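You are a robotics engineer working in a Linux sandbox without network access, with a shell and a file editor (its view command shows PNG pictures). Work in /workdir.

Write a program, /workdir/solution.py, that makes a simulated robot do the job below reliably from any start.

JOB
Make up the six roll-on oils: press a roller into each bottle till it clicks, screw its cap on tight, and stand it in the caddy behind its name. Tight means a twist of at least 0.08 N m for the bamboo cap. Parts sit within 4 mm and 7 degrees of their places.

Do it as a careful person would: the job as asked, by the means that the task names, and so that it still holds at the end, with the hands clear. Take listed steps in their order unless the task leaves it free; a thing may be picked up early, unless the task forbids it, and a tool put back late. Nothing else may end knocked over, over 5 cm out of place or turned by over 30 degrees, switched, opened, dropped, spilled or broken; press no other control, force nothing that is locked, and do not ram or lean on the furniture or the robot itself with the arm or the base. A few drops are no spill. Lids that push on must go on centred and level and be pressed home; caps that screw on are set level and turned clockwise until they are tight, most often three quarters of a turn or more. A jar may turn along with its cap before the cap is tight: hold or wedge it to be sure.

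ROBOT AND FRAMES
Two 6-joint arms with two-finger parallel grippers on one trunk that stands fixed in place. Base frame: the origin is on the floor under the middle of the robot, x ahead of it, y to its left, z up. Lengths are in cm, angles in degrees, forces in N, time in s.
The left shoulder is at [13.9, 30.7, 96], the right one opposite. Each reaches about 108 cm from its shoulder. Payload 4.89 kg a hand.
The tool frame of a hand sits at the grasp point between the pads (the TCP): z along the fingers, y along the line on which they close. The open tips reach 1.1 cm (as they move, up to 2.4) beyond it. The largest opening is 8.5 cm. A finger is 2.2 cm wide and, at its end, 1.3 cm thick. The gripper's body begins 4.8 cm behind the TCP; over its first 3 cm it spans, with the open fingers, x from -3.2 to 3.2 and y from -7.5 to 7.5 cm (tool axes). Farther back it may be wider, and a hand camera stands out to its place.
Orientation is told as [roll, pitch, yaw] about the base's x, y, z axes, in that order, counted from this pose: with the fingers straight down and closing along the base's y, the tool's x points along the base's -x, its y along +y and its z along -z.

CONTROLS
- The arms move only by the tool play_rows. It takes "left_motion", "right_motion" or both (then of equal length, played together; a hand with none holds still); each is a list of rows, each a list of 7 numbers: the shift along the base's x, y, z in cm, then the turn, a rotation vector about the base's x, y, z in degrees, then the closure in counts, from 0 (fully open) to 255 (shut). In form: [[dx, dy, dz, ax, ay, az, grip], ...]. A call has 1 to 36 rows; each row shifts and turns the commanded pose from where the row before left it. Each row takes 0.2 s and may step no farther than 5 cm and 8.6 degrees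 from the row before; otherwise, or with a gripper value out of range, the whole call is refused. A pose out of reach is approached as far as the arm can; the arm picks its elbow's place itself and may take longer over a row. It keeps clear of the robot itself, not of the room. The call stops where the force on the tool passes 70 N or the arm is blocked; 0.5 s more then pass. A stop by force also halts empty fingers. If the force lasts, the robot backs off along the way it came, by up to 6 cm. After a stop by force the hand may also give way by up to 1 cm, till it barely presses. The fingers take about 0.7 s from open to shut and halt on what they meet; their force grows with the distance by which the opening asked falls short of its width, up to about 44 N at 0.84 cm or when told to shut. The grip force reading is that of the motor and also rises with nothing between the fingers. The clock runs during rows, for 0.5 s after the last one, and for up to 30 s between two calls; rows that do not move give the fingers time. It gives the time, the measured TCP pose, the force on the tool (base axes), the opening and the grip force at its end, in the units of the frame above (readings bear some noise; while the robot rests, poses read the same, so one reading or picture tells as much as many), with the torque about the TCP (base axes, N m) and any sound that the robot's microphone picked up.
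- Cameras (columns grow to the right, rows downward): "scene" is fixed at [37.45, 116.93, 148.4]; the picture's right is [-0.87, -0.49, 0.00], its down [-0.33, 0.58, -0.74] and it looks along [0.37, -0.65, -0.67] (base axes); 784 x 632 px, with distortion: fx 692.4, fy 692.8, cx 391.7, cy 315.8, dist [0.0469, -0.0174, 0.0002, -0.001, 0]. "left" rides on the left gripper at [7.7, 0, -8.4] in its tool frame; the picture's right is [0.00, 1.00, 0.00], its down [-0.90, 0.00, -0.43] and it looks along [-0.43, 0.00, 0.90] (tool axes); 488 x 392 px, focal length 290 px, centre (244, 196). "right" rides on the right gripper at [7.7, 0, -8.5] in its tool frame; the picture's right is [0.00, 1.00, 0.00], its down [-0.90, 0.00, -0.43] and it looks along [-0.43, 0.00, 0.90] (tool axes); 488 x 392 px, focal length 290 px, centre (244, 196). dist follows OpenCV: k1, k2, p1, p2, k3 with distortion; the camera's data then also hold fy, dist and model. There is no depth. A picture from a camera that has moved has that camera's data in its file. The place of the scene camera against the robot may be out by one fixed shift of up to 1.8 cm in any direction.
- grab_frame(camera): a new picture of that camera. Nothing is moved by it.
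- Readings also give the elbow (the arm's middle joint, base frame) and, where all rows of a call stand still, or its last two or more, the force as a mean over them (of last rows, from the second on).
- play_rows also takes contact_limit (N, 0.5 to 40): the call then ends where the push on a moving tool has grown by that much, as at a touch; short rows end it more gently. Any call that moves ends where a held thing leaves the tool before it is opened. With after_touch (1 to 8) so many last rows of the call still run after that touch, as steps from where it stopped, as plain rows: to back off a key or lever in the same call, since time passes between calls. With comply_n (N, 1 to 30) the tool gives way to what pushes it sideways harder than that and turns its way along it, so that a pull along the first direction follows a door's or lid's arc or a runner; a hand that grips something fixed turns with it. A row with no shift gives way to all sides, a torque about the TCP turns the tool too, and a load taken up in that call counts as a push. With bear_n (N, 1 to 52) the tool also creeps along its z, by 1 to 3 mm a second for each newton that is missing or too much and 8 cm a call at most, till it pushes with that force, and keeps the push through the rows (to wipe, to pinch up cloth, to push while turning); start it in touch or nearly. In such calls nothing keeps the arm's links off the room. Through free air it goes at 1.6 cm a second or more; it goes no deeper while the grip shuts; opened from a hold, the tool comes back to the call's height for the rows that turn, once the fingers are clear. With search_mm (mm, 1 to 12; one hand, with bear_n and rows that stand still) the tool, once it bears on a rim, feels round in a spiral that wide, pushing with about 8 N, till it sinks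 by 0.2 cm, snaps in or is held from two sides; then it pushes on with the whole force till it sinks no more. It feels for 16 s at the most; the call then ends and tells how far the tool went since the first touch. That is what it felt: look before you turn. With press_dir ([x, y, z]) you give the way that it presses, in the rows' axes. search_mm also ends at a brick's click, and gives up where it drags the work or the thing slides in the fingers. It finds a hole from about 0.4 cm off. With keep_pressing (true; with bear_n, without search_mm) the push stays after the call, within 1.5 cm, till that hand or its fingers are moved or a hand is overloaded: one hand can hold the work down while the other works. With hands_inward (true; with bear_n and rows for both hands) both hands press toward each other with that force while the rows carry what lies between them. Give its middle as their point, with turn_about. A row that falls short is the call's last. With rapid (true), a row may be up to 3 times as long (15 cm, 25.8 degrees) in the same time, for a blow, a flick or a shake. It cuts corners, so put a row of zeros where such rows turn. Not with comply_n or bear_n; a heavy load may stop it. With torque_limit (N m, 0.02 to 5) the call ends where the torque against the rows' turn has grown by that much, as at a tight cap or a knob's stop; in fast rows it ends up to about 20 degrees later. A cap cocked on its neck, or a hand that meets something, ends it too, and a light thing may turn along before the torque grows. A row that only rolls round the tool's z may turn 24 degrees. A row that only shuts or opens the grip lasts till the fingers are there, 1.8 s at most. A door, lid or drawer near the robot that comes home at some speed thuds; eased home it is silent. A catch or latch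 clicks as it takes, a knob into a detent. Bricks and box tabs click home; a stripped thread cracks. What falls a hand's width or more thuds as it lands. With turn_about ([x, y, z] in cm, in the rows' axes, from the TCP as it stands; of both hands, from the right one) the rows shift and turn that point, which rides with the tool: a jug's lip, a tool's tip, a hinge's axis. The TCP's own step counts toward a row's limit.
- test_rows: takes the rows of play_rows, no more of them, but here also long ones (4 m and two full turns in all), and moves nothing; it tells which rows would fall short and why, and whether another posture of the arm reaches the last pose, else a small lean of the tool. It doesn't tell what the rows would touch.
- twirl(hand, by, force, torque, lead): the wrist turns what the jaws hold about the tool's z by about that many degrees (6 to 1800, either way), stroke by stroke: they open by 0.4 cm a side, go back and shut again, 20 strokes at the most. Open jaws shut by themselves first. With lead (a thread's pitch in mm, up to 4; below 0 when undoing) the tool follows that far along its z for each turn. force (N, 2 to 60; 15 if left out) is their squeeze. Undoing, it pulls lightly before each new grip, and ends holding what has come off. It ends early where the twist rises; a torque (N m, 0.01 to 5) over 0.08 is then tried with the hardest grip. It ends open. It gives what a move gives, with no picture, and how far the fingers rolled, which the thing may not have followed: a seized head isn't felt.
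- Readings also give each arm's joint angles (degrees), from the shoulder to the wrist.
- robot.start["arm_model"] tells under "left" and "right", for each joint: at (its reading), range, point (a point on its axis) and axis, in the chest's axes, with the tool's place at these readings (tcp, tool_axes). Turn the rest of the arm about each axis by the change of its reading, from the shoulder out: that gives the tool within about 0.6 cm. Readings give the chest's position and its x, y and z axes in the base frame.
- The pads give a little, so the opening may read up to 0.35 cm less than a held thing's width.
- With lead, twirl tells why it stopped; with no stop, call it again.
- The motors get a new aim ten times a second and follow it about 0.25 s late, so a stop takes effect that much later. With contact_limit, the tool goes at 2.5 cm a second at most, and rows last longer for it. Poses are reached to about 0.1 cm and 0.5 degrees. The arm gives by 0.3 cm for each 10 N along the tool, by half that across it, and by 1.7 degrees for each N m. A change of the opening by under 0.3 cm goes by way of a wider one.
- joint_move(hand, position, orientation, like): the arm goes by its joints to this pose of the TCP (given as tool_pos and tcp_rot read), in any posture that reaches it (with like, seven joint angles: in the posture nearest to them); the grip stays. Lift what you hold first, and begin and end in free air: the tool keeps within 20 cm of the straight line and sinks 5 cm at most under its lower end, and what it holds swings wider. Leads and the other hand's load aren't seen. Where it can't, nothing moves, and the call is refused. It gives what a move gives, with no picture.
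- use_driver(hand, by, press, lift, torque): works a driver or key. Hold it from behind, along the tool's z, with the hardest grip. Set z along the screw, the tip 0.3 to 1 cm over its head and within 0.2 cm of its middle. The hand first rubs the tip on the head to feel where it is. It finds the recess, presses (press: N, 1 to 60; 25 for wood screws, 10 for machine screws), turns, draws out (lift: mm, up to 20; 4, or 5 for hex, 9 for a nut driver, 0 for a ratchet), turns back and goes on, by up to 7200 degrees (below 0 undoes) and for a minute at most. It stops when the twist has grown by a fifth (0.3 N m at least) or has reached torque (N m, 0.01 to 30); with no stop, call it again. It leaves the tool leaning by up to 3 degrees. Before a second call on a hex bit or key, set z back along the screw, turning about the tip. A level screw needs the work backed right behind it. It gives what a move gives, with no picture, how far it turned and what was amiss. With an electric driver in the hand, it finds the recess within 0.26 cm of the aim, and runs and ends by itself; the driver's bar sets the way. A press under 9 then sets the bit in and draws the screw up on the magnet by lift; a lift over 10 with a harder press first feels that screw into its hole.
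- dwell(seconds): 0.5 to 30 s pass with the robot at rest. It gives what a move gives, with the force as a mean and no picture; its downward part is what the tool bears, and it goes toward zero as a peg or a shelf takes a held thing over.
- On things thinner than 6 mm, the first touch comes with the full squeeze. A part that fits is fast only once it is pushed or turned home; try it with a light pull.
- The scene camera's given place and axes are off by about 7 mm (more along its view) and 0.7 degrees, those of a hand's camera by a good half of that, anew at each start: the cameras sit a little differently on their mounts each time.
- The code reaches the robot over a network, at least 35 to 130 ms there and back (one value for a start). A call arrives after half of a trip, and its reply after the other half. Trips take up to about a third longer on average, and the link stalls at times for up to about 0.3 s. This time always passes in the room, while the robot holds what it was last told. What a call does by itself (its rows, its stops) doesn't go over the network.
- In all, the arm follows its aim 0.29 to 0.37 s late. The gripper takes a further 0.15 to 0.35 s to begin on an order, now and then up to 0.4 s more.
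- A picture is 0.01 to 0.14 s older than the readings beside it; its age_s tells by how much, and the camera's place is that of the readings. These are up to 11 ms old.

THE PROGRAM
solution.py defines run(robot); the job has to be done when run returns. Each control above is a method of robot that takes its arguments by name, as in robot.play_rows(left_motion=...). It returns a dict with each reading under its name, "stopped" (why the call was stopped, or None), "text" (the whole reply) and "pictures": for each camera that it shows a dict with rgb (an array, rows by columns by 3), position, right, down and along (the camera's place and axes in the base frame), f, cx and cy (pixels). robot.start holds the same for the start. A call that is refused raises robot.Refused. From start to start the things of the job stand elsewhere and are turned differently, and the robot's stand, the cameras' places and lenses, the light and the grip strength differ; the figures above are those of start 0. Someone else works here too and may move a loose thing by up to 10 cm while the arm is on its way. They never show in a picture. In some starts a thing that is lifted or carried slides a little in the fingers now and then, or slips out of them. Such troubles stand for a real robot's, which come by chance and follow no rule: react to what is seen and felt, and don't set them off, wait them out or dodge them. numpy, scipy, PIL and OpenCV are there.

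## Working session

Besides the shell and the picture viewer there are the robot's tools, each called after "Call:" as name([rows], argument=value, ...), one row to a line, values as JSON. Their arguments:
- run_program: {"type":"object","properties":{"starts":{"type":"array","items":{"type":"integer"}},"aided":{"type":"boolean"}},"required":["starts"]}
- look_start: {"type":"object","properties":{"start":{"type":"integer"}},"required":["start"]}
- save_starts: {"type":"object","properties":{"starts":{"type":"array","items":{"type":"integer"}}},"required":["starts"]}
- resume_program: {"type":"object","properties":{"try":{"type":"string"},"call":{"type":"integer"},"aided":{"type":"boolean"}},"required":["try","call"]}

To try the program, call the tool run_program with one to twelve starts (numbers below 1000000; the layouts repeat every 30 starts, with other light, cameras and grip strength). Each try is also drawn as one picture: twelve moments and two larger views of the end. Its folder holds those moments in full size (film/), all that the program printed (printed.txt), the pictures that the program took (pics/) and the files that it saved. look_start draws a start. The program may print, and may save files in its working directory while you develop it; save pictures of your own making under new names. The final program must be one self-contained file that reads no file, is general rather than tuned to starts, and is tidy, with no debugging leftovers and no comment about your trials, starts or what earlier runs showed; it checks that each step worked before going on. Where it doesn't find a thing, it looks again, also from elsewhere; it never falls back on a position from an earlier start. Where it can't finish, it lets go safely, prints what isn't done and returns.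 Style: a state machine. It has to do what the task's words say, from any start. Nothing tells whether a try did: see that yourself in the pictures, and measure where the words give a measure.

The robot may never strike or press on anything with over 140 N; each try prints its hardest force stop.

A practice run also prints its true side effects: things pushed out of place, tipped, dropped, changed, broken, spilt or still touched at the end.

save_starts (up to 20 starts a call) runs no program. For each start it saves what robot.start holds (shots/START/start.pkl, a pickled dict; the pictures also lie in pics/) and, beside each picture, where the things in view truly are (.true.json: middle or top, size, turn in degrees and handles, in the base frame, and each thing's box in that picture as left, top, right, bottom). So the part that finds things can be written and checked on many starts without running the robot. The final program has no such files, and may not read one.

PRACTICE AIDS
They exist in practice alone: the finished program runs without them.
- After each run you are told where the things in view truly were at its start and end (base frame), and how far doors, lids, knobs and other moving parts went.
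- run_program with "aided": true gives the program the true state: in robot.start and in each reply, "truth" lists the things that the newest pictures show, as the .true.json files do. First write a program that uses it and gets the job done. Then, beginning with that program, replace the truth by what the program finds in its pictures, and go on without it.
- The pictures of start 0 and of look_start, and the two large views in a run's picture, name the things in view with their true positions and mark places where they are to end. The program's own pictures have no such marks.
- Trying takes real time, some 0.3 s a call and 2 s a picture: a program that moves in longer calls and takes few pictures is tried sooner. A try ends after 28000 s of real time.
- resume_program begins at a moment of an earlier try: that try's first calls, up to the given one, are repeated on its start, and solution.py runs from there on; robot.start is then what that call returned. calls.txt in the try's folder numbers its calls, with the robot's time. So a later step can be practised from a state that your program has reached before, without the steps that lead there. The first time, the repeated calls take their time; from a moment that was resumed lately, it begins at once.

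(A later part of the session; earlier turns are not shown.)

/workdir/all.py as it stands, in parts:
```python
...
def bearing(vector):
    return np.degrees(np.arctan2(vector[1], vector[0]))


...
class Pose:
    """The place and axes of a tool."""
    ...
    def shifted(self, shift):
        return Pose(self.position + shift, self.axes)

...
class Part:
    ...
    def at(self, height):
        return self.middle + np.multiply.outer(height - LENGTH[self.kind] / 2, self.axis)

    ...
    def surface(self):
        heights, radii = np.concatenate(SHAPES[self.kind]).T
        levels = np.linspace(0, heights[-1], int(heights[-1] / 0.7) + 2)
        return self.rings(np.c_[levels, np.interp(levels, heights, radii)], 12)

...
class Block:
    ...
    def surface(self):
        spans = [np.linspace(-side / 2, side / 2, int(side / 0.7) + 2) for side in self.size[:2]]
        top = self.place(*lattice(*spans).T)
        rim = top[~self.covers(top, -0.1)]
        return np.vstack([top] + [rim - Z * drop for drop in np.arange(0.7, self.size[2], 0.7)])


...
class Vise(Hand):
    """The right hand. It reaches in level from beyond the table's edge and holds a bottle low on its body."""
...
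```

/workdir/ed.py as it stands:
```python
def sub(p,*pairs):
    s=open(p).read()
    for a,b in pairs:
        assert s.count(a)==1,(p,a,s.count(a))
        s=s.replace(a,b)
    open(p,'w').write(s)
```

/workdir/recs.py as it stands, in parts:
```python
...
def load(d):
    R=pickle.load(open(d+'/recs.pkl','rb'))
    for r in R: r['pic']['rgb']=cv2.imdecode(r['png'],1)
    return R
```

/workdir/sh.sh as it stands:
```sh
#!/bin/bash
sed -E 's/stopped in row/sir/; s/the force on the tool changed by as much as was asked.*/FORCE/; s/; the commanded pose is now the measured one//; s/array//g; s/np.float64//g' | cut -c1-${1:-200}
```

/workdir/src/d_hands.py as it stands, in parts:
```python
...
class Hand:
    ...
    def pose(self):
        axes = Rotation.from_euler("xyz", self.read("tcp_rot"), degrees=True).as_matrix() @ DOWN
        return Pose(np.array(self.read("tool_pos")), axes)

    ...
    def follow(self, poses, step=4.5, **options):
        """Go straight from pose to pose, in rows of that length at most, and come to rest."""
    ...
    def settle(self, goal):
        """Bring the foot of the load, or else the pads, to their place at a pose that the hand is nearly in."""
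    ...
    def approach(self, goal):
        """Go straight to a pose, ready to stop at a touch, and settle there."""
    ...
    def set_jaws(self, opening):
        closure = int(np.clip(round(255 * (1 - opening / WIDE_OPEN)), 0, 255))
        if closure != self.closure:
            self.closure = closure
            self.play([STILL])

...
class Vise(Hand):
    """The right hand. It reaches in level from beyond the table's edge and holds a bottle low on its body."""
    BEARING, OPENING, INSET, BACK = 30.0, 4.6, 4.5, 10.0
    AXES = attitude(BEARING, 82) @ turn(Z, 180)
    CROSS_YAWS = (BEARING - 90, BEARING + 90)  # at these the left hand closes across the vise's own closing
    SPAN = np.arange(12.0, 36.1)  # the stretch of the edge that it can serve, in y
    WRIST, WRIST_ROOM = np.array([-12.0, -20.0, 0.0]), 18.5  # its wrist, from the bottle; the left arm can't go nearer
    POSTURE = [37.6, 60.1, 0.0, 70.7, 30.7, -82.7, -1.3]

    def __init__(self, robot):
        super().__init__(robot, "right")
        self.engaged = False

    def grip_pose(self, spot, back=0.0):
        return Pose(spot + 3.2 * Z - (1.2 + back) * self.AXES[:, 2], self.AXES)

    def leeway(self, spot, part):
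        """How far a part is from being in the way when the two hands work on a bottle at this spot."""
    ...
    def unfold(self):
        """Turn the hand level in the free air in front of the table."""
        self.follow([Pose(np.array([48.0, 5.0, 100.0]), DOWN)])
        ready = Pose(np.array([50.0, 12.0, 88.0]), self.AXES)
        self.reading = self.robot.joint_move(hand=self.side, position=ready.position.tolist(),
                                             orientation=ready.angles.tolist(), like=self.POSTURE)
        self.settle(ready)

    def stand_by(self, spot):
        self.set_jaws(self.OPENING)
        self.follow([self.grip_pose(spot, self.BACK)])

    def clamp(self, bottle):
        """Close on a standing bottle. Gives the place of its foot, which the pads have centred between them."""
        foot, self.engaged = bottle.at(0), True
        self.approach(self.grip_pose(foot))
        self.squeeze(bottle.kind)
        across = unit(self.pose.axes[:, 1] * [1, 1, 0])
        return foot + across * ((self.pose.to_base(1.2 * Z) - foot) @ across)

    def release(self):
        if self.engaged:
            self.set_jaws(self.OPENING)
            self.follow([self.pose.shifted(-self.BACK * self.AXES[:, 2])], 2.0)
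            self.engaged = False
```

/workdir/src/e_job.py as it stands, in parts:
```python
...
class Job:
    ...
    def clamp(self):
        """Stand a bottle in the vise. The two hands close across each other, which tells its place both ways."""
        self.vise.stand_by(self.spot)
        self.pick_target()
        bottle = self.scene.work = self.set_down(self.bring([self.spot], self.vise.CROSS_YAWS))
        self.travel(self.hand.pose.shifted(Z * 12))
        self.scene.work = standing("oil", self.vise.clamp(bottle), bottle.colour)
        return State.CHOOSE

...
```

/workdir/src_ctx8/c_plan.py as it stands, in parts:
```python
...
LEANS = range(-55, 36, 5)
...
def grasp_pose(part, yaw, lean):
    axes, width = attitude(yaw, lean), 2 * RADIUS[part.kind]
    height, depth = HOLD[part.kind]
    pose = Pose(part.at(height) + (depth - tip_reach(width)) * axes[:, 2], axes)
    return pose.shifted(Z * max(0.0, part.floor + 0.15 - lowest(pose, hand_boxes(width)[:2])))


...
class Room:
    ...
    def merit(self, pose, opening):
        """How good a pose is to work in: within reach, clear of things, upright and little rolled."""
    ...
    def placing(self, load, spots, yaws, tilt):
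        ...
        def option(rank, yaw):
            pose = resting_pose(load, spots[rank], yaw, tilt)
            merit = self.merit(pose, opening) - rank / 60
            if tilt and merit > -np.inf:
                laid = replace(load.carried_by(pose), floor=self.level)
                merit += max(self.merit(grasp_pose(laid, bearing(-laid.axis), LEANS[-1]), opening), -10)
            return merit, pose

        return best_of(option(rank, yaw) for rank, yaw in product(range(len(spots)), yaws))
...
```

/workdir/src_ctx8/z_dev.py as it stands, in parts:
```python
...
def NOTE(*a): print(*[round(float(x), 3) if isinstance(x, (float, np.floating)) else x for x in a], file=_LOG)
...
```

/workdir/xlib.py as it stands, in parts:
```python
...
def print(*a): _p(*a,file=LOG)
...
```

```bash
cd /workdir && cat > _e.py <<'EOF'
from ed import sub
sub('src/d_hands.py',
("""    POSTURE = [37.6, 60.1, 0.0, 70.7, 30.7, -82.7, -1.3]
""",
"""    POSTURE = [37.6, 60.1, 0.0, 70.7, 30.7, -82.7, -1.3]
    PARKED = Pose(np.array([48.0, -5.0, 85.0]), AXES)
"""),
("""        self.settle(ready)

    def stand_by(self, spot):
        self.set_jaws(self.OPENING)
        self.follow([self.grip_pose(spot, self.BACK)])
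""",
"""        self.settle(ready)
        self.set_jaws(self.OPENING)
        self.follow([self.PARKED])
"""),
("""        foot, self.engaged = bottle.at(0), True
        self.approach(self.grip_pose(foot))
""",
"""        foot = bottle.at(0)
        self.follow([self.grip_pose(foot, self.BACK)])
        self.settle(self.grip_pose(foot, self.BACK))
        self.engaged = True
        self.approach(self.grip_pose(foot))
"""),
("""    def release(self):
        if self.engaged:
            self.set_jaws(self.OPENING)
            self.follow([self.pose.shifted(-self.BACK * self.AXES[:, 2])], 2.0)
            self.engaged = False
""",
"""    def release(self):
        \"\"\"Let go, draw back from the bottle and get out of the left arm's way.\"\"\"
        self.set_jaws(self.OPENING)
        if self.engaged:
            self.follow([self.pose.shifted(-self.BACK * self.AXES[:, 2])], 2.0)
            self.engaged = False
        self.follow([self.PARKED])
"""))
sub('src/e_job.py',
("""        self.vise.stand_by(self.spot)
""",""))
EOF
python _e.py; grep -n "stand_by" src/*.py; export OMP_NUM_THREADS=1 OPENBLAS_NUM_THREADS=1; (timeout 300 python fuzz.py 4000 12 2 1 > o0.txt 2>&1 &  timeout 300 python fuzz.py 5000 12 1 1 > o1.txt 2>&1; wait); cat o0.txt o1.txt | cut -c1-200; grep -B6 -A1 "has slid" runs/025_start225/log.txt runs/025_start167/log.txt | ./sh.sh 230; grep -B6 "didn't close" runs/025_start188/log.txt | ./sh.sh 230;  grep "out of reach" runs/025_start188/log.txt | ./sh.sh 260
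```

```text
4000 96 stowed 6 T/M/N 4 0 0 cpu 14 0 [('roller', 90, [87.0, 76.0], -98), ('cap', 90, [81.0, 28.0], 67)]  []
4001 90 stowed 6 T/M/N 2 0 0 cpu 11 0 [('bottle', 90, [66.0, 42.0], 178), ('bottle', 90, [74.0, 44.0], 112)]  []
4002 93 stowed 6 T/M/N 3 0 0 cpu 14 0 [('roller', 90, [74.0, 97.0], 147), ('bottle', 90, [63.0, 48.0], 38)]  []
4003 93 stowed 6 T/M/N 3 0 0 cpu 12 0 [('bottle', 90, [81.0, 28.0], 2), ('cap', 90, [64.0, 15.0], -59)]  []
4004 96 stowed 6 T/M/N 4 0 0 cpu 15 0 [('cap', 90, [89.0, 29.0], 81), ('bottle', 90, [75.0, 54.0], -49)]  []
4005 96 stowed 6 T/M/N 4 0 0 cpu 13 0 [('cap', 90, [94.0, 26.0], 81), ('bottle', 90, [78.0, 65.0], -81)]  []
4006 105 stowed 6 T/M/N 7 0 0 cpu 21 0 [('roller', 135, [65.0, 58.0], -13), ('cap', 90, [79.0, 32.0], 170)]  []
4007 93 stowed 6 T/M/N 3 0 0 cpu 12 0 [('roller', 90, [70.0, 89.0], 172), ('cap', 90, [68.0, 17.0], -77)]  []
4008 93 stowed 6 T/M/N 3 0 0 cpu 11 0 [('bottle', 90, [71.0, 45.0], -127), ('roller', 90, [88.0, 81.0], 91)]  []
4009 96 stowed 6 T/M/N 4 0 0 cpu 15 0 [('roller', 90, [61.0, 67.0], -50), ('cap', 90, [74.0, 22.0], 10)]  []
4010 90 stowed 6 T/M/N 2 0 0 cpu 12 0 [('bottle', 90, [79.0, 41.0], -133), ('bottle', 90, [64.0, 39.0], 109)]  []
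4011 100 stowed 6 T/M/N 4 1 1 cpu 16 0 [('bottle', 90, [87.0, 48.0], -82), ('roller', 135, [97.0, 80.0], -148)]  []
5000 90 stowed 6 T/M/N 2 0 0 cpu 12 0 [('bottle', 90, [64.0, 54.0], -132)]  []
5001 94 stowed 6 T/M/N 2 1 1 cpu 14 0 [('bottle', 90, [73.0, 71.0], 166)]  []
5002 90 stowed 6 T/M/N 2 0 0 cpu 12 0 [('roller', 90, [89.0, 86.0], -125)]  []
5003 90 stowed 6 T/M/N 2 0 0 cpu 10 0 [('roller', 135, [67.0, 88.0], 166)]  []
5004 96 stowed 6 T/M/N 4 0 0 cpu 16 0 [('bottle', 90, [74.0, 56.0], 29)]  []
5005 90 stowed 6 T/M/N 2 0 0 cpu 11 0 [('bottle', 90, [80.0, 47.0], 157)]  []
5006 93 stowed 6 T/M/N 3 0 0 cpu 11 0 [('cap', 90, [69.0, 8.0], 22)]  []
5007 90 stowed 6 T/M/N 2 0 0 cpu 12 0 [('cap', 90, [83.0, 14.0], -145)]  []
5008 101 stowed 6 T/M/N 3 2 2 cpu 20 0 [('roller', 135, [89.0, 90.0], -50)]  []
5009 108 stowed 6 T/M/N 4 3 3 cpu 26 0 [('bottle', 90, [85.0, 52.0], 54)]  []
5010 90 stowed 6 T/M/N 2 0 0 cpu 15 0 [('roller', 135, [77.0, 58.0], 151)]  []
5011 93 stowed 6 T/M/N 3 0 0 cpu 13 0 [('roller', 90, [66.0, 52.0], 130)]  []
runs/025_start225/log.txt-  #513 t1199.6 l 16r [82.02, 16.0, 85.62] [-0.5, 55.1, -90.3] F [0.4, -0.2, 0.1] Tz -0.01 w 1.54 29.6  
runs/025_start225/log.txt-  #514 t1202.4 l 10r [82.13, 16.05, 81.58] [0.1, 55.4, -89.7] F [-0.3, 0.4, 0.1] Tz 0.0 w 1.54 30.0 {'contact_limit': 4} 
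runs/025_start225/log.txt-  #515 t1203.5 l 2r [82.05, 15.93, 81.7] [0.1, 55.4, -89.7] F [0.8, 0.8, 0.1] Tz 0.0 w 1.54 29.6  
runs/025_start225/log.txt-  #516 t1205.8 l 8r [81.92, 15.92, 80.5] [0.1, 55.4, -89.8] F [0.1, 0.3, -0.1] Tz 0.01 w 1.54 30.2 {'contact_limit': 3} 
runs/025_start225/log.txt-  #517 t1213.8 l 36r [81.73, 16.21, 78.94] [0.1, 55.4, -89.7] F [0.4, 0.4, -0.2] Tz 0.0 w 1.54 30.2 {'contact_limit': 3} 
runs/025_start225/log.txt-FEEL roller 2.478 xy [-0.27  0.24] lean -55 click True
runs/025_start225/log.txt:!! MISHAP tidy Mishap('the roller has slid in the fingers, or something is under it')
runs/025_start225/log.txt-== recover call 517 None ('roller', '', ([75.98, 37.92, 74.72]))
--
runs/025_start167/log.txt-  #353 t828.5 l 1r [78.54, 53.93, 77.12] [0.1, 0.0, 4.3] F [0.1, -0.3, -0.6] Tz -0.01 w 2.55 42.8  
runs/025_start167/log.txt-  #354 t833.6 l 12r [81.55, 37.87, 85.62] [-0.1, -0.2, 14.8] F [0.3, 0.1, -0.9] Tz 0.01 w 2.55 42.8  
runs/025_start167/log.txt-  #355 t836.1 l 9r [81.52, 37.88, 82.34] [0.2, 0.3, 14.8] F [0.1, -0.1, -0.6] Tz -0.06 w 2.55 42.6 {'contact_limit': 4} 
runs/025_start167/log.txt-  #356 t838.4 l 8r [81.58, 37.86, 81.2] [0.2, 0.2, 14.8] F [0.2, 0.1, 0.3] Tz -0.06 w 2.55 42.7 {'contact_limit': 3} 
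runs/025_start167/log.txt-  #357 t840.6 l 36r [81.57, 37.86, 80.34] [0.1, 0.2, 14.8] F [0.7, 0.0, -0.6] Tz 0.03 w 2.55 43.1 {'contact_limit': 3} ["sir 8 (left hand): FORCE
runs/025_start167/log.txt-FEEL oil 3.22 xy [ 0.04 -0.01] lean 0 click True
runs/025_start167/log.txt:!! MISHAP tidy Mishap('the oil has slid in the fingers, or something is under it')
runs/025_start167/log.txt-== recover call 357 None ('oil', 'red', ([79.03, 54.  , 75.27]))
  #321 t770.3 l 1r [72.54, 22.93, 81.96] [-0.7, -34.9, 60.5] F [-0.4, -0.4, -0.5] Tz 0.03 w 3.89 0.1  
  #322 t772.9 l 13r [72.39, 22.91, 78.3] [0.2, -34.8, 60.0] F [-0.3, -0.5, 0.7] Tz 0.05 w 3.89 0.0 {'contact_limit': 4} ['left hand out of reach, approached as far as the arm can: row 9 (row 9: the arm would meet the other arm; sh
  #323 t773.8 l 2r [72.39, 22.9, 78.31] [0.2, -34.8, 60.0] F [-0.2, -0.2, -0.4] Tz -0.02 w 3.89 0.0  ['left hand out of reach, approached as far as the arm can: row 1 (row 1: the arm would meet the other arm; short by 1.3 cm and 0
  #324 t774.8 l 2r [72.39, 22.9, 78.31] [0.2, -34.8, 60.0] F [1.0, -0.5, 0.2] Tz 0.03 w 3.89 0.0  ['left hand out of reach, approached as far as the arm can: row 1 (row 1: the arm would meet the other arm; short by 1.3 cm and 0.0 
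  #325 t775.8 l 2r [72.39, 22.9, 78.31] [0.2, -34.8, 60.0] F [-0.1, -0.1, 0.1] Tz 0.02 w 3.89 0.0  ['left hand out of reach, approached as far as the arm can: row 1 (row 1: the arm would meet the other arm; short by 1.3 cm and 0.0
  #326 t777.3 l 1r [72.37, 22.82, 78.39] [0.2, -34.8, 60.1] F [-0.9, -0.8, 3.1] Tz 0.05 w 2.03 23.9  
!! MISHAP tidy Mishap("the left fingers didn't close on the oil")
  #322 t772.9 l 13r [72.39, 22.91, 78.3] [0.2, -34.8, 60.0] F [-0.3, -0.5, 0.7] Tz 0.05 w 3.89 0.0 {'contact_limit': 4} ['left hand out of reach, approached as far as the arm can: row 9 (row 9: the arm would meet the other arm; short by 0.4 cm and 0.0 degrees)
  #323 t773.8 l 2r [72.39, 22.9, 78.31] [0.2, -34.8, 60.0] F [-0.2, -0.2, -0.4] Tz -0.02 w 3.89 0.0  ['left hand out of reach, approached as far as the arm can: row 1 (row 1: the arm would meet the other arm; short by 1.3 cm and 0.0 degrees)']
  #324 t774.8 l 2r [72.39, 22.9, 78.31] [0.2, -34.8, 60.0] F [1.0, -0.5, 0.2] Tz 0.03 w 3.89 0.0  ['left hand out of reach, approached as far as the arm can: row 1 (row 1: the arm would meet the other arm; short by 1.3 cm and 0.0 degrees)']
  #325 t775.8 l 2r [72.39, 22.9, 78.31] [0.2, -34.8, 60.0] F [-0.1, -0.1, 0.1] Tz 0.02 w 3.89 0.0  ['left hand out of reach, approached as far as the arm can: row 1 (row 1: the arm would meet the other arm; short by 1.3 cm and 0.0 degrees)']
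  #366 t860.3 l 13r [72.6, 22.85, 78.24] [0.1, -35.0, 59.0] F [0.2, -0.9, -0.5] Tz 0.0 w 3.95 0.0 {'contact_limit': 4} ['left hand out of reach, approached as far as the arm can: row 9 (row 9: the arm would meet the other arm; short by 0.5 cm and 0.0 degrees)'
  #367 t861.2 l 2r [72.6, 22.85, 78.26] [0.1, -35.0, 59.0] F [-0.4, 0.1, 0.0] Tz 0.0 w 3.95 0.1  ['left hand out of reach, approached as far as the arm can: row 1 (row 1: the arm would meet the other arm; short by 1.2 cm and 0.0 degrees)']
  #368 t862.2 l 2r [72.6, 22.85, 78.25] [0.1, -35.0, 59.0] F [0.0, -1.0, 0.4] Tz -0.01 w 3.95 0.1  ['left hand out of reach, approached as far as the arm can: row 1 (row 1: the arm would meet the other arm; short by 1.3 cm and 0.0 degrees)']
  #369 t863.1 l 2r [72.6, 22.85, 78.26] [0.1, -35.0, 59.0] F [-0.3, 0.2, -0.1] Tz -0.01 w 3.95 0.2  ['left hand out of reach, approached as far as the arm can: row 1 (row 1: the arm would meet the other arm; short by 1.3 cm and 0.0 degrees)']
```

```bash
cd /workdir && grep -E '#51[4-9] |#52[0-9] ' runs/025_start225/log.txt | cut -c1-500; echo; grep -E '^(==|!!|SCENE|FOUND|STAGED|FEEL)' runs/025_start167/log.txt | ./sh.sh 420 | awk '/call 2[6-9][0-9]|call 3[0-9][0-9]/{p=1} /call 4[2-9][0-9]/{p=0} p'; sed -n '/#34[4-9] /p;/#35[0-9] /p' runs/025_start167/log.txt | ./sh.sh 170
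```

```text
  #514 t1202.4 l 10r [82.13, 16.05, 81.58] [0.1, 55.4, -89.7] F [-0.3, 0.4, 0.1] Tz 0.0 w 1.54 30.0 {'contact_limit': 4} 
  #515 t1203.5 l 2r [82.05, 15.93, 81.7] [0.1, 55.4, -89.7] F [0.8, 0.8, 0.1] Tz 0.0 w 1.54 29.6  
  #516 t1205.8 l 8r [81.92, 15.92, 80.5] [0.1, 55.4, -89.8] F [0.1, 0.3, -0.1] Tz 0.01 w 1.54 30.2 {'contact_limit': 3} 
  #517 t1213.8 l 36r [81.73, 16.21, 78.94] [0.1, 55.4, -89.7] F [0.4, 0.4, -0.2] Tz 0.0 w 1.54 30.2 {'contact_limit': 3} 
  #518 t1218.5 l 14r [73.06, 44.32, 88.28] [0.4, 55.1, -60.0] F [-0.2, -0.1, -0.4] Tz 0.0 w 1.54 29.8  
  #519 t1222.4 l 16r [73.0, 44.02, 81.41] [-0.2, 55.1, -60.2] F [0.1, -0.4, -0.3] Tz 0.0 w 1.54 29.7 {'contact_limit': 4} 
  #520 t1223.5 l 2r [72.99, 44.18, 81.64] [-0.2, 55.1, -60.2] F [-0.2, 0.3, 0.0] Tz 0.02 w 1.54 30.1  
  #521 t1224.7 l 2r [73.09, 44.24, 81.64] [-0.2, 55.1, -60.2] F [0.4, 0.3, -0.7] Tz 0.03 w 1.54 30.3  
  #522 t1225.8 l 2r [73.0, 44.16, 81.62] [-0.2, 55.1, -60.2] F [-0.1, -0.4, -0.3] Tz 0.0 w 1.54 29.2  
  #523 t1228.2 l 8r [72.97, 44.22, 80.42] [-0.2, 55.1, -60.2] F [0.8, 0.1, -1.1] Tz -0.02 w 1.54 29.5 {'contact_limit': 3} 
  #524 t1234.7 l 36r [73.1, 44.26, 76.52] [-0.2, 55.1, -60.2] F [0.3, -0.1, 0.8] Tz 0.0 w 1.54 29.5 {'contact_limit': 3} ["stopped in row 30 (left hand): the force on the tool changed by as much as was asked; the commanded pose now lies on the row's line, as far "]
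  #525 t1236.5 l 1r [73.1, 44.26, 76.52] [-0.2, 55.1, -60.2] F [-0.9, 0.6, -0.4] Tz -0.03 w 2.28 0.1  
  #526 t1237.8 l 1r [73.1, 44.26, 76.52] [-0.2, 55.1, -60.2] F [-0.3, -0.1, 0.4] Tz 0.01 w 3.29 0.0  
  #527 t1240.2 l 8r [72.8, 44.04, 91.9] [-0.2, 55.1, -60.2] F [-0.5, 0.2, 0.4] Tz 0.0 w 3.29 0.1  
  #528 t1244.1 l 16r [66.21, 8.25, 94.69] [-0.2, 0.0, 0.0] F [0.9, -0.2, 0.0] Tz 0.02 w 3.29 0.2  
  #529 t1245.9 l 1r [66.21, 8.25, 94.7] [-0.2, 0.0, 0.0] F [-0.6, 0.8, 0.3] Tz 0.0 w 8.52 0.0  

== press_roller call 261 red ('roller', '', ([100.55,  61.5 ,  75.09]))
FEEL roller -0.0 xy [0.01 0.02] lean 15 click True
== inspect call 269 red ('cap', '', ([83.12, 25.5 , 75.52]))
FOUND ('cap', '', ([83.07, 25.52, 75.52]), 0, ('bamboo', 'err', ([  8.17, -11.38,  -0.08]), 'tilt', 0)) cpu 0.701
== seat_cap call 276 red ('cap', '', ([83.07, 25.52, 75.52]))
FEEL cap -0.02 xy [-0.08 -0.  ] lean 0 click True
== screw_cap call 286 red ('cap', '', ([83.07, 25.52, 75.52]))
== stow call 303 red ('cap', '', ([83.07, 25.52, 75.52]))
STAGED DROP oil red (11, 162) 14 [71.61 33.05 82.48] [84.86 55.53 90.37]
!! MISHAP stow Mishap('the oil is no longer in the fingers')
== recover call 312 None ('cap', '', ([83.07, 25.52, 75.52]))
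== survey call 314 None None
SCENE [4, 4, 4, 1] table 73.968 edge 59.5 mount [-0.36 -0.    0.61  0.08 -0.08  0.23] Block(top=([89.36, 47.94, 77.17]), yaw=(271.20500000000004), size=(35.0, 8.0, 3.2)) stowed ['yellow'] fallen [Part(kind='oil', middle=([79.  , 54.05, 75.27]), axis=([-1.  , -0.07,  0.  ]), colour='red', floor=(73.96832192447006))] cpu 6.243
== inspect call 343 None ('oil', 'red', ([79.  , 54.05, 75.27]))
FOUND ('oil', 'red', ([79.03, 54.  , 75.27]), 90, ('red ro', 'err', ([-0.97, -0.1 , -0.03]), 'tilt', 90)) cpu 1.241
== tidy call 349 None ('oil', 'red', ([79.03, 54.  , 75.27]))
FEEL oil 3.22 xy [ 0.04 -0.01] lean 0 click True
!! MISHAP tidy Mishap('the oil has slid in the fingers, or something is under it')
== recover call 357 None ('oil', 'red', ([79.03, 54.  , 75.27]))
FEEL oil -0.02 xy [-0.01  0.02] lean 0 click True
== survey call 364 None None
SCENE [4, 4, 4, 1] table 73.968 edge 59.5 mount [-0.36 -0.    0.61  0.08 -0.08  0.23] Block(top=([89.37, 47.94, 77.17]), yaw=(271.20500000000004), size=(35.0, 8.0, 3.2)) stowed ['yellow'] fallen [Part(kind='oil', middle=([75.94, 28.09, 75.27]), axis=([-0.5 ,  0.87,  0.  ]), colour='red', floor=(73.96832192447006))] cpu 6.202
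== inspect call 393 None ('oil', 'red', ([75.94, 28.09, 75.27]))
FOUND ('oil', 'red', ([75.9 , 28.06, 75.27]), 90, ('red ro', 'err', ([-0.6 ,  0.86, -0.03]), 'tilt', 90)) cpu 1.155
== tidy call 399 None ('oil', 'red', ([75.9 , 28.06, 75.27]))
FEEL oil 0.113 xy [-0.   0.1] lean -55 click True
== inspect call 411 None ('oil', 'red', ([71.99, 42.08, 78.67]))
FOUND ('oil', 'red', ([71.95, 42.1 , 78.67]), 0, ('red ro', 'err', ([-0.05,  0.  ,  0.97]), 'tilt', 0)) cpu 0.765
== clamp call 418 None ('oil', 'red', ([71.95, 42.1 , 78.67]))
FEEL oil -0.02 xy [ 0.02 -0.05] lean 0 click True
  #344 t808.1 l 8r [80.12, 52.76, 86.65] [0.1, 0.1, 129.9] F [0.5, 0.5, 0.0] Tz 0.02 w 8.49 0.1  
  #346 t812.6 l 18r [77.37, 53.33, 86.69] [-0.2, 0.0, 19.6] F [-0.6, -0.5, -0.3] Tz -0.02 w 8.49 0.1  
  #348 t817.0 l 18r [79.01, 55.93, 86.67] [-0.2, 0.0, -90.2] F [0.2, -0.1, -0.3] Tz 0.01 w 8.49 0.1  
  #350 t822.2 l 16r [78.53, 54.08, 82.44] [0.2, 0.0, 3.8] F [-0.9, 0.1, 0.8] Tz 0.0 w 8.49 0.1  
  #351 t823.9 l 1r [78.53, 54.08, 82.44] [0.2, 0.0, 3.7] F [0.0, -1.0, 0.0] Tz 0.0 w 3.9 0.0  
  #352 t827.2 l 13r [78.54, 53.93, 77.11] [0.1, 0.1, 4.3] F [-0.8, 0.0, -0.6] Tz -0.01 w 3.9 0.0 {'contact_limit': 4} 
  #353 t828.5 l 1r [78.54, 53.93, 77.12] [0.1, 0.0, 4.3] F [0.1, -0.3, -0.6] Tz -0.01 w 2.55 42.8  
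  #354 t833.6 l 12r [81.55, 37.87, 85.62] [-0.1, -0.2, 14.8] F [0.3, 0.1, -0.9] Tz 0.01 w 2.55 42.8  
  #355 t836.1 l 9r [81.52, 37.88, 82.34] [0.2, 0.3, 14.8] F [0.1, -0.1, -0.6] Tz -0.06 w 2.55 42.6 {'contact_limit': 4} 
  #356 t838.4 l 8r [81.58, 37.86, 81.2] [0.2, 0.2, 14.8] F [0.2, 0.1, 0.3] Tz -0.06 w 2.55 42.7 {'contact_limit': 3} 
  #357 t840.6 l 36r [81.57, 37.86, 80.34] [0.1, 0.2, 14.8] F [0.7, 0.0, -0.6] Tz 0.03 w 2.55 43.1 {'contact_limit': 3} ["sir 8 (left hand): FORCE
  #358 t845.5 l 15r [75.78, 28.46, 88.89] [-0.2, 0.0, -59.4] F [0.3, 0.1, -1.1] Tz 0.04 w 2.55 42.7  
  #359 t849.4 l 16r [75.82, 28.47, 82.3] [0.2, 0.0, -60.3] F [0.8, -0.6, -1.0] Tz 0.02 w 2.55 42.6 {'contact_limit': 4} 
```

```bash
cd /workdir && cat recs.py; cat > _q.py <<'EOF'
import pickle, numpy as np
np.set_printoptions(precision=1,suppress=True,linewidth=150)
R=pickle.load(open('runs/025_start167/recs.pkl','rb'))
for r in R:
    if 'job' in r and (r['n']<420):
        j=pickle.loads(r['job'])
        print(r['n'],r['tag'],[(p['middle'][:2].round(1).tolist()) for p in j['parts'] if p['kind']=='cap'],'| truth',[t['centre'][:2] for t in r['truth'] if 'cap' in t['name']])
EOF
python _q.py
```

```text
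import pickle,cv2,numpy as np,glob
def load(d):
    R=pickle.load(open(d+'/recs.pkl','rb'))
    for r in R: r['pic']['rgb']=cv2.imdecode(r['png'],1)
    return R
30 survey [[83.1, 25.5], [81.4, 17.0], [66.0, 23.8], [71.3, 14.0], [81.9, 36.4], [74.8, 36.9]] | truth [[74.9, 36.9], [66.0, 23.8], [71.3, 14.0], [81.9, 36.3]]
41 inspect [[83.1, 25.5], [81.4, 17.0], [66.0, 23.8], [71.3, 14.0], [81.9, 36.4], [74.8, 36.9]] | truth [[74.9, 36.9], [66.0, 23.8], [71.3, 14.0], [81.9, 36.3]]
58 inspect [[83.1, 25.5], [81.4, 17.0], [71.3, 14.0], [81.9, 36.4], [74.8, 36.9], [66.0, 23.8]] | truth [[74.9, 36.9], [66.0, 23.8], [71.3, 14.0], [81.9, 36.3]]
77 inspect [[83.1, 25.5], [81.4, 17.0], [71.3, 14.0], [81.9, 36.4], [74.8, 36.9], [80.1, 54.0]] | truth [[74.9, 36.9], [80.1, 54.0], [71.3, 14.0], [81.9, 36.3]]
118 survey [[83.1, 25.5], [81.4, 17.0], [71.3, 14.1], [81.9, 36.4], [74.8, 36.9], [80.1, 54.0]] | truth [[74.9, 36.9], [80.1, 54.0], [71.3, 14.0], [81.9, 36.3]]
146 survey [[83.1, 25.5], [81.4, 17.0], [71.3, 14.1], [81.9, 36.4], [74.8, 36.9], [80.1, 54.0]] | truth [[74.9, 36.9], [80.1, 54.0], [71.3, 14.0], [81.9, 36.3]]
152 inspect [[83.1, 25.5], [81.4, 17.0], [71.3, 14.1], [81.9, 36.4], [74.8, 36.9], [80.1, 54.0]] | truth [[74.9, 36.9], [80.1, 54.0], [71.3, 14.0], [81.9, 36.3]]
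174 inspect [[83.1, 25.5], [81.4, 17.0], [71.3, 14.1], [81.9, 36.4], [74.8, 36.9], [80.1, 54.0]] | truth [[74.9, 36.9], [80.1, 54.0], [71.3, 14.0], [81.9, 36.3]]
191 inspect [[83.1, 25.5], [81.4, 17.0], [71.3, 14.1], [74.8, 36.9], [80.1, 54.0], [81.9, 36.4]] | truth [[74.9, 36.9], [80.1, 54.0], [71.3, 14.0], [81.9, 36.3]]
240 inspect [[83.1, 25.5], [81.4, 17.0], [71.3, 14.1], [74.8, 36.9], [80.1, 54.0]] | truth [[74.9, 36.9], [80.1, 54.0], [71.3, 14.0], [90.6, 50.8]]
261 inspect [[83.1, 25.5], [81.4, 17.0], [71.3, 14.1], [74.8, 36.9], [80.1, 54.0]] | truth [[74.9, 36.9], [80.1, 54.0], [71.3, 14.0], [90.6, 50.8]]
276 inspect [[81.4, 17.0], [71.3, 14.1], [74.8, 36.9], [80.1, 54.0], [83.1, 25.5]] | truth [[74.9, 36.9], [80.1, 54.0], [71.3, 14.0], [90.6, 50.8]]
343 survey [[81.4, 17.0], [71.3, 14.0], [74.8, 36.9], [75.4, 47.6]] | truth [[74.9, 36.9], [75.4, 47.6], [71.3, 14.0], [90.6, 50.8]]
349 inspect [[81.4, 17.0], [71.3, 14.0], [74.8, 36.9], [75.4, 47.6]] | truth [[74.9, 36.9], [75.4, 47.6], [71.3, 14.0], [90.6, 50.8]]
393 survey [[81.4, 17.0], [71.3, 14.1], [75.4, 47.6], [74.8, 36.9]] | truth [[74.9, 36.9], [75.4, 47.6], [71.3, 14.0], [90.6, 50.8]]
399 inspect [[81.4, 17.0], [71.3, 14.1], [75.4, 47.6], [74.8, 36.9]] | truth [[74.9, 36.9], [75.4, 47.6], [71.3, 14.0], [90.6, 50.8]]
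418 inspect [[81.4, 17.0], [71.3, 14.1], [75.4, 47.6], [74.8, 36.9]] | truth [[74.9, 36.9], [75.4, 47.6], [71.3, 14.0], [90.6, 50.8]]
```

```bash
cd /workdir && cat > _e.py <<'EOF'
from ed import sub
sub('src/c_plan.py',
("""                merit += max(self.merit(grasp_pose(laid, bearing(-laid.axis), LEANS[-1]), opening), -10)
""",
"""                merit += max(self.merit(grasp_pose(laid, bearing(-laid.axis), LEANS[-1]), opening), -10)
                merit -= 20 * (self.tree.query(laid.surface())[0].min() < 1)
"""))
EOF
python _e.py; cat x_drop2.py > x_wrist2.py && cat >> x_wrist2.py <<'EOF'
MAX_STEPS = 190
_run0 = run
def run(robot):
    if int(robot.start['pictures']['scene']['rgb'].astype(int).sum()) % 3: Vise.SPAN = np.arange(31.0, 36.1)
    NOTE('STAGED span', Vise.SPAN[0])
    _run0(robot)
EOF
export OMP_NUM_THREADS=1 OPENBLAS_NUM_THREADS=1; (timeout 200 python fuzz.py 6000 8 2 1 > o0.txt 2>&1 &  timeout 200 python fuzz.py 7000 8 2 1 > o1.txt 2>&1; wait); cat o0.txt o1.txt | cut -c1-200; ./build.sh dev x_wrist2.py
```

```text
6000 93 stowed 6 T/M/N 3 0 0 cpu 14 0 [('roller', 90, [86.0, 71.0], 137), ('bottle', 90, [73.0, 38.0], -9)]  []
6001 96 stowed 6 T/M/N 4 0 0 cpu 16 0 [('cap', 90, [84.0, 25.0], 49), ('bottle', 90, [85.0, 32.0], -159)]  []
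6002 99 stowed 6 T/M/N 5 0 0 cpu 16 0 [('roller', 90, [84.0, 80.0], -59), ('bottle', 90, [81.0, 57.0], 148)]  []
6003 93 stowed 6 T/M/N 3 0 0 cpu 14 0 [('bottle', 90, [67.0, 76.0], 57), ('roller', 90, [80.0, 64.0], -169)]  []
6004 102 stowed 6 T/M/N 6 0 0 cpu 17 0 [('bottle', 90, [74.0, 51.0], -12), ('roller', 90, [78.0, 68.0], -127)]  []
6005 96 stowed 6 T/M/N 4 0 0 cpu 13 0 [('cap', 90, [72.0, 19.0], 90), ('roller', 135, [96.0, 94.0], 10)]  []
6006 93 stowed 6 T/M/N 3 0 0 cpu 13 0 [('cap', 90, [67.0, 17.0], 2), ('roller', 90, [78.0, 101.0], 149)]  []
6007 96 stowed 6 T/M/N 4 0 0 cpu 16 0 [('cap', 90, [77.0, 29.0], -123), ('cap', 90, [78.0, 11.0], -38)]  []
7000 96 stowed 6 T/M/N 4 0 0 cpu 18 0 [('roller', 90, [64.0, 49.0], 90), ('bottle', 90, [65.0, 44.0], 77)]  []
7001 90 stowed 6 T/M/N 2 0 0 cpu 10 0 [('cap', 90, [75.0, 9.0], 177), ('cap', 90, [70.0, 21.0], -127)]  []
7002 102 stowed 6 T/M/N 6 0 0 cpu 17 0 [('roller', 135, [87.0, 74.0], 25), ('cap', 90, [75.0, 34.0], -96)]  []
7003 96 stowed 6 T/M/N 4 0 0 cpu 17 0 [('roller', 90, [81.0, 56.0], 54), ('bottle', 90, [64.0, 62.0], -171)]  []
7004 90 stowed 6 T/M/N 2 0 0 cpu 10 0 [('cap', 90, [77.0, 14.0], -162), ('cap', 90, [78.0, 37.0], -62)]  []
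7005 99 stowed 6 T/M/N 5 0 0 cpu 22 0 [('bottle', 90, [78.0, 39.0], -72), ('roller', 90, [74.0, 54.0], -121)]  []
7006 93 stowed 6 T/M/N 3 0 0 cpu 18 0 [('roller', 90, [62.0, 51.0], -28), ('bottle', 90, [82.0, 53.0], 57)]  []
7007 96 stowed 6 T/M/N 4 0 0 cpu 17 0 [('bottle', 90, [78.0, 45.0], -116), ('bottle', 90, [72.0, 60.0], 81)]  []
1641 solution.py
```

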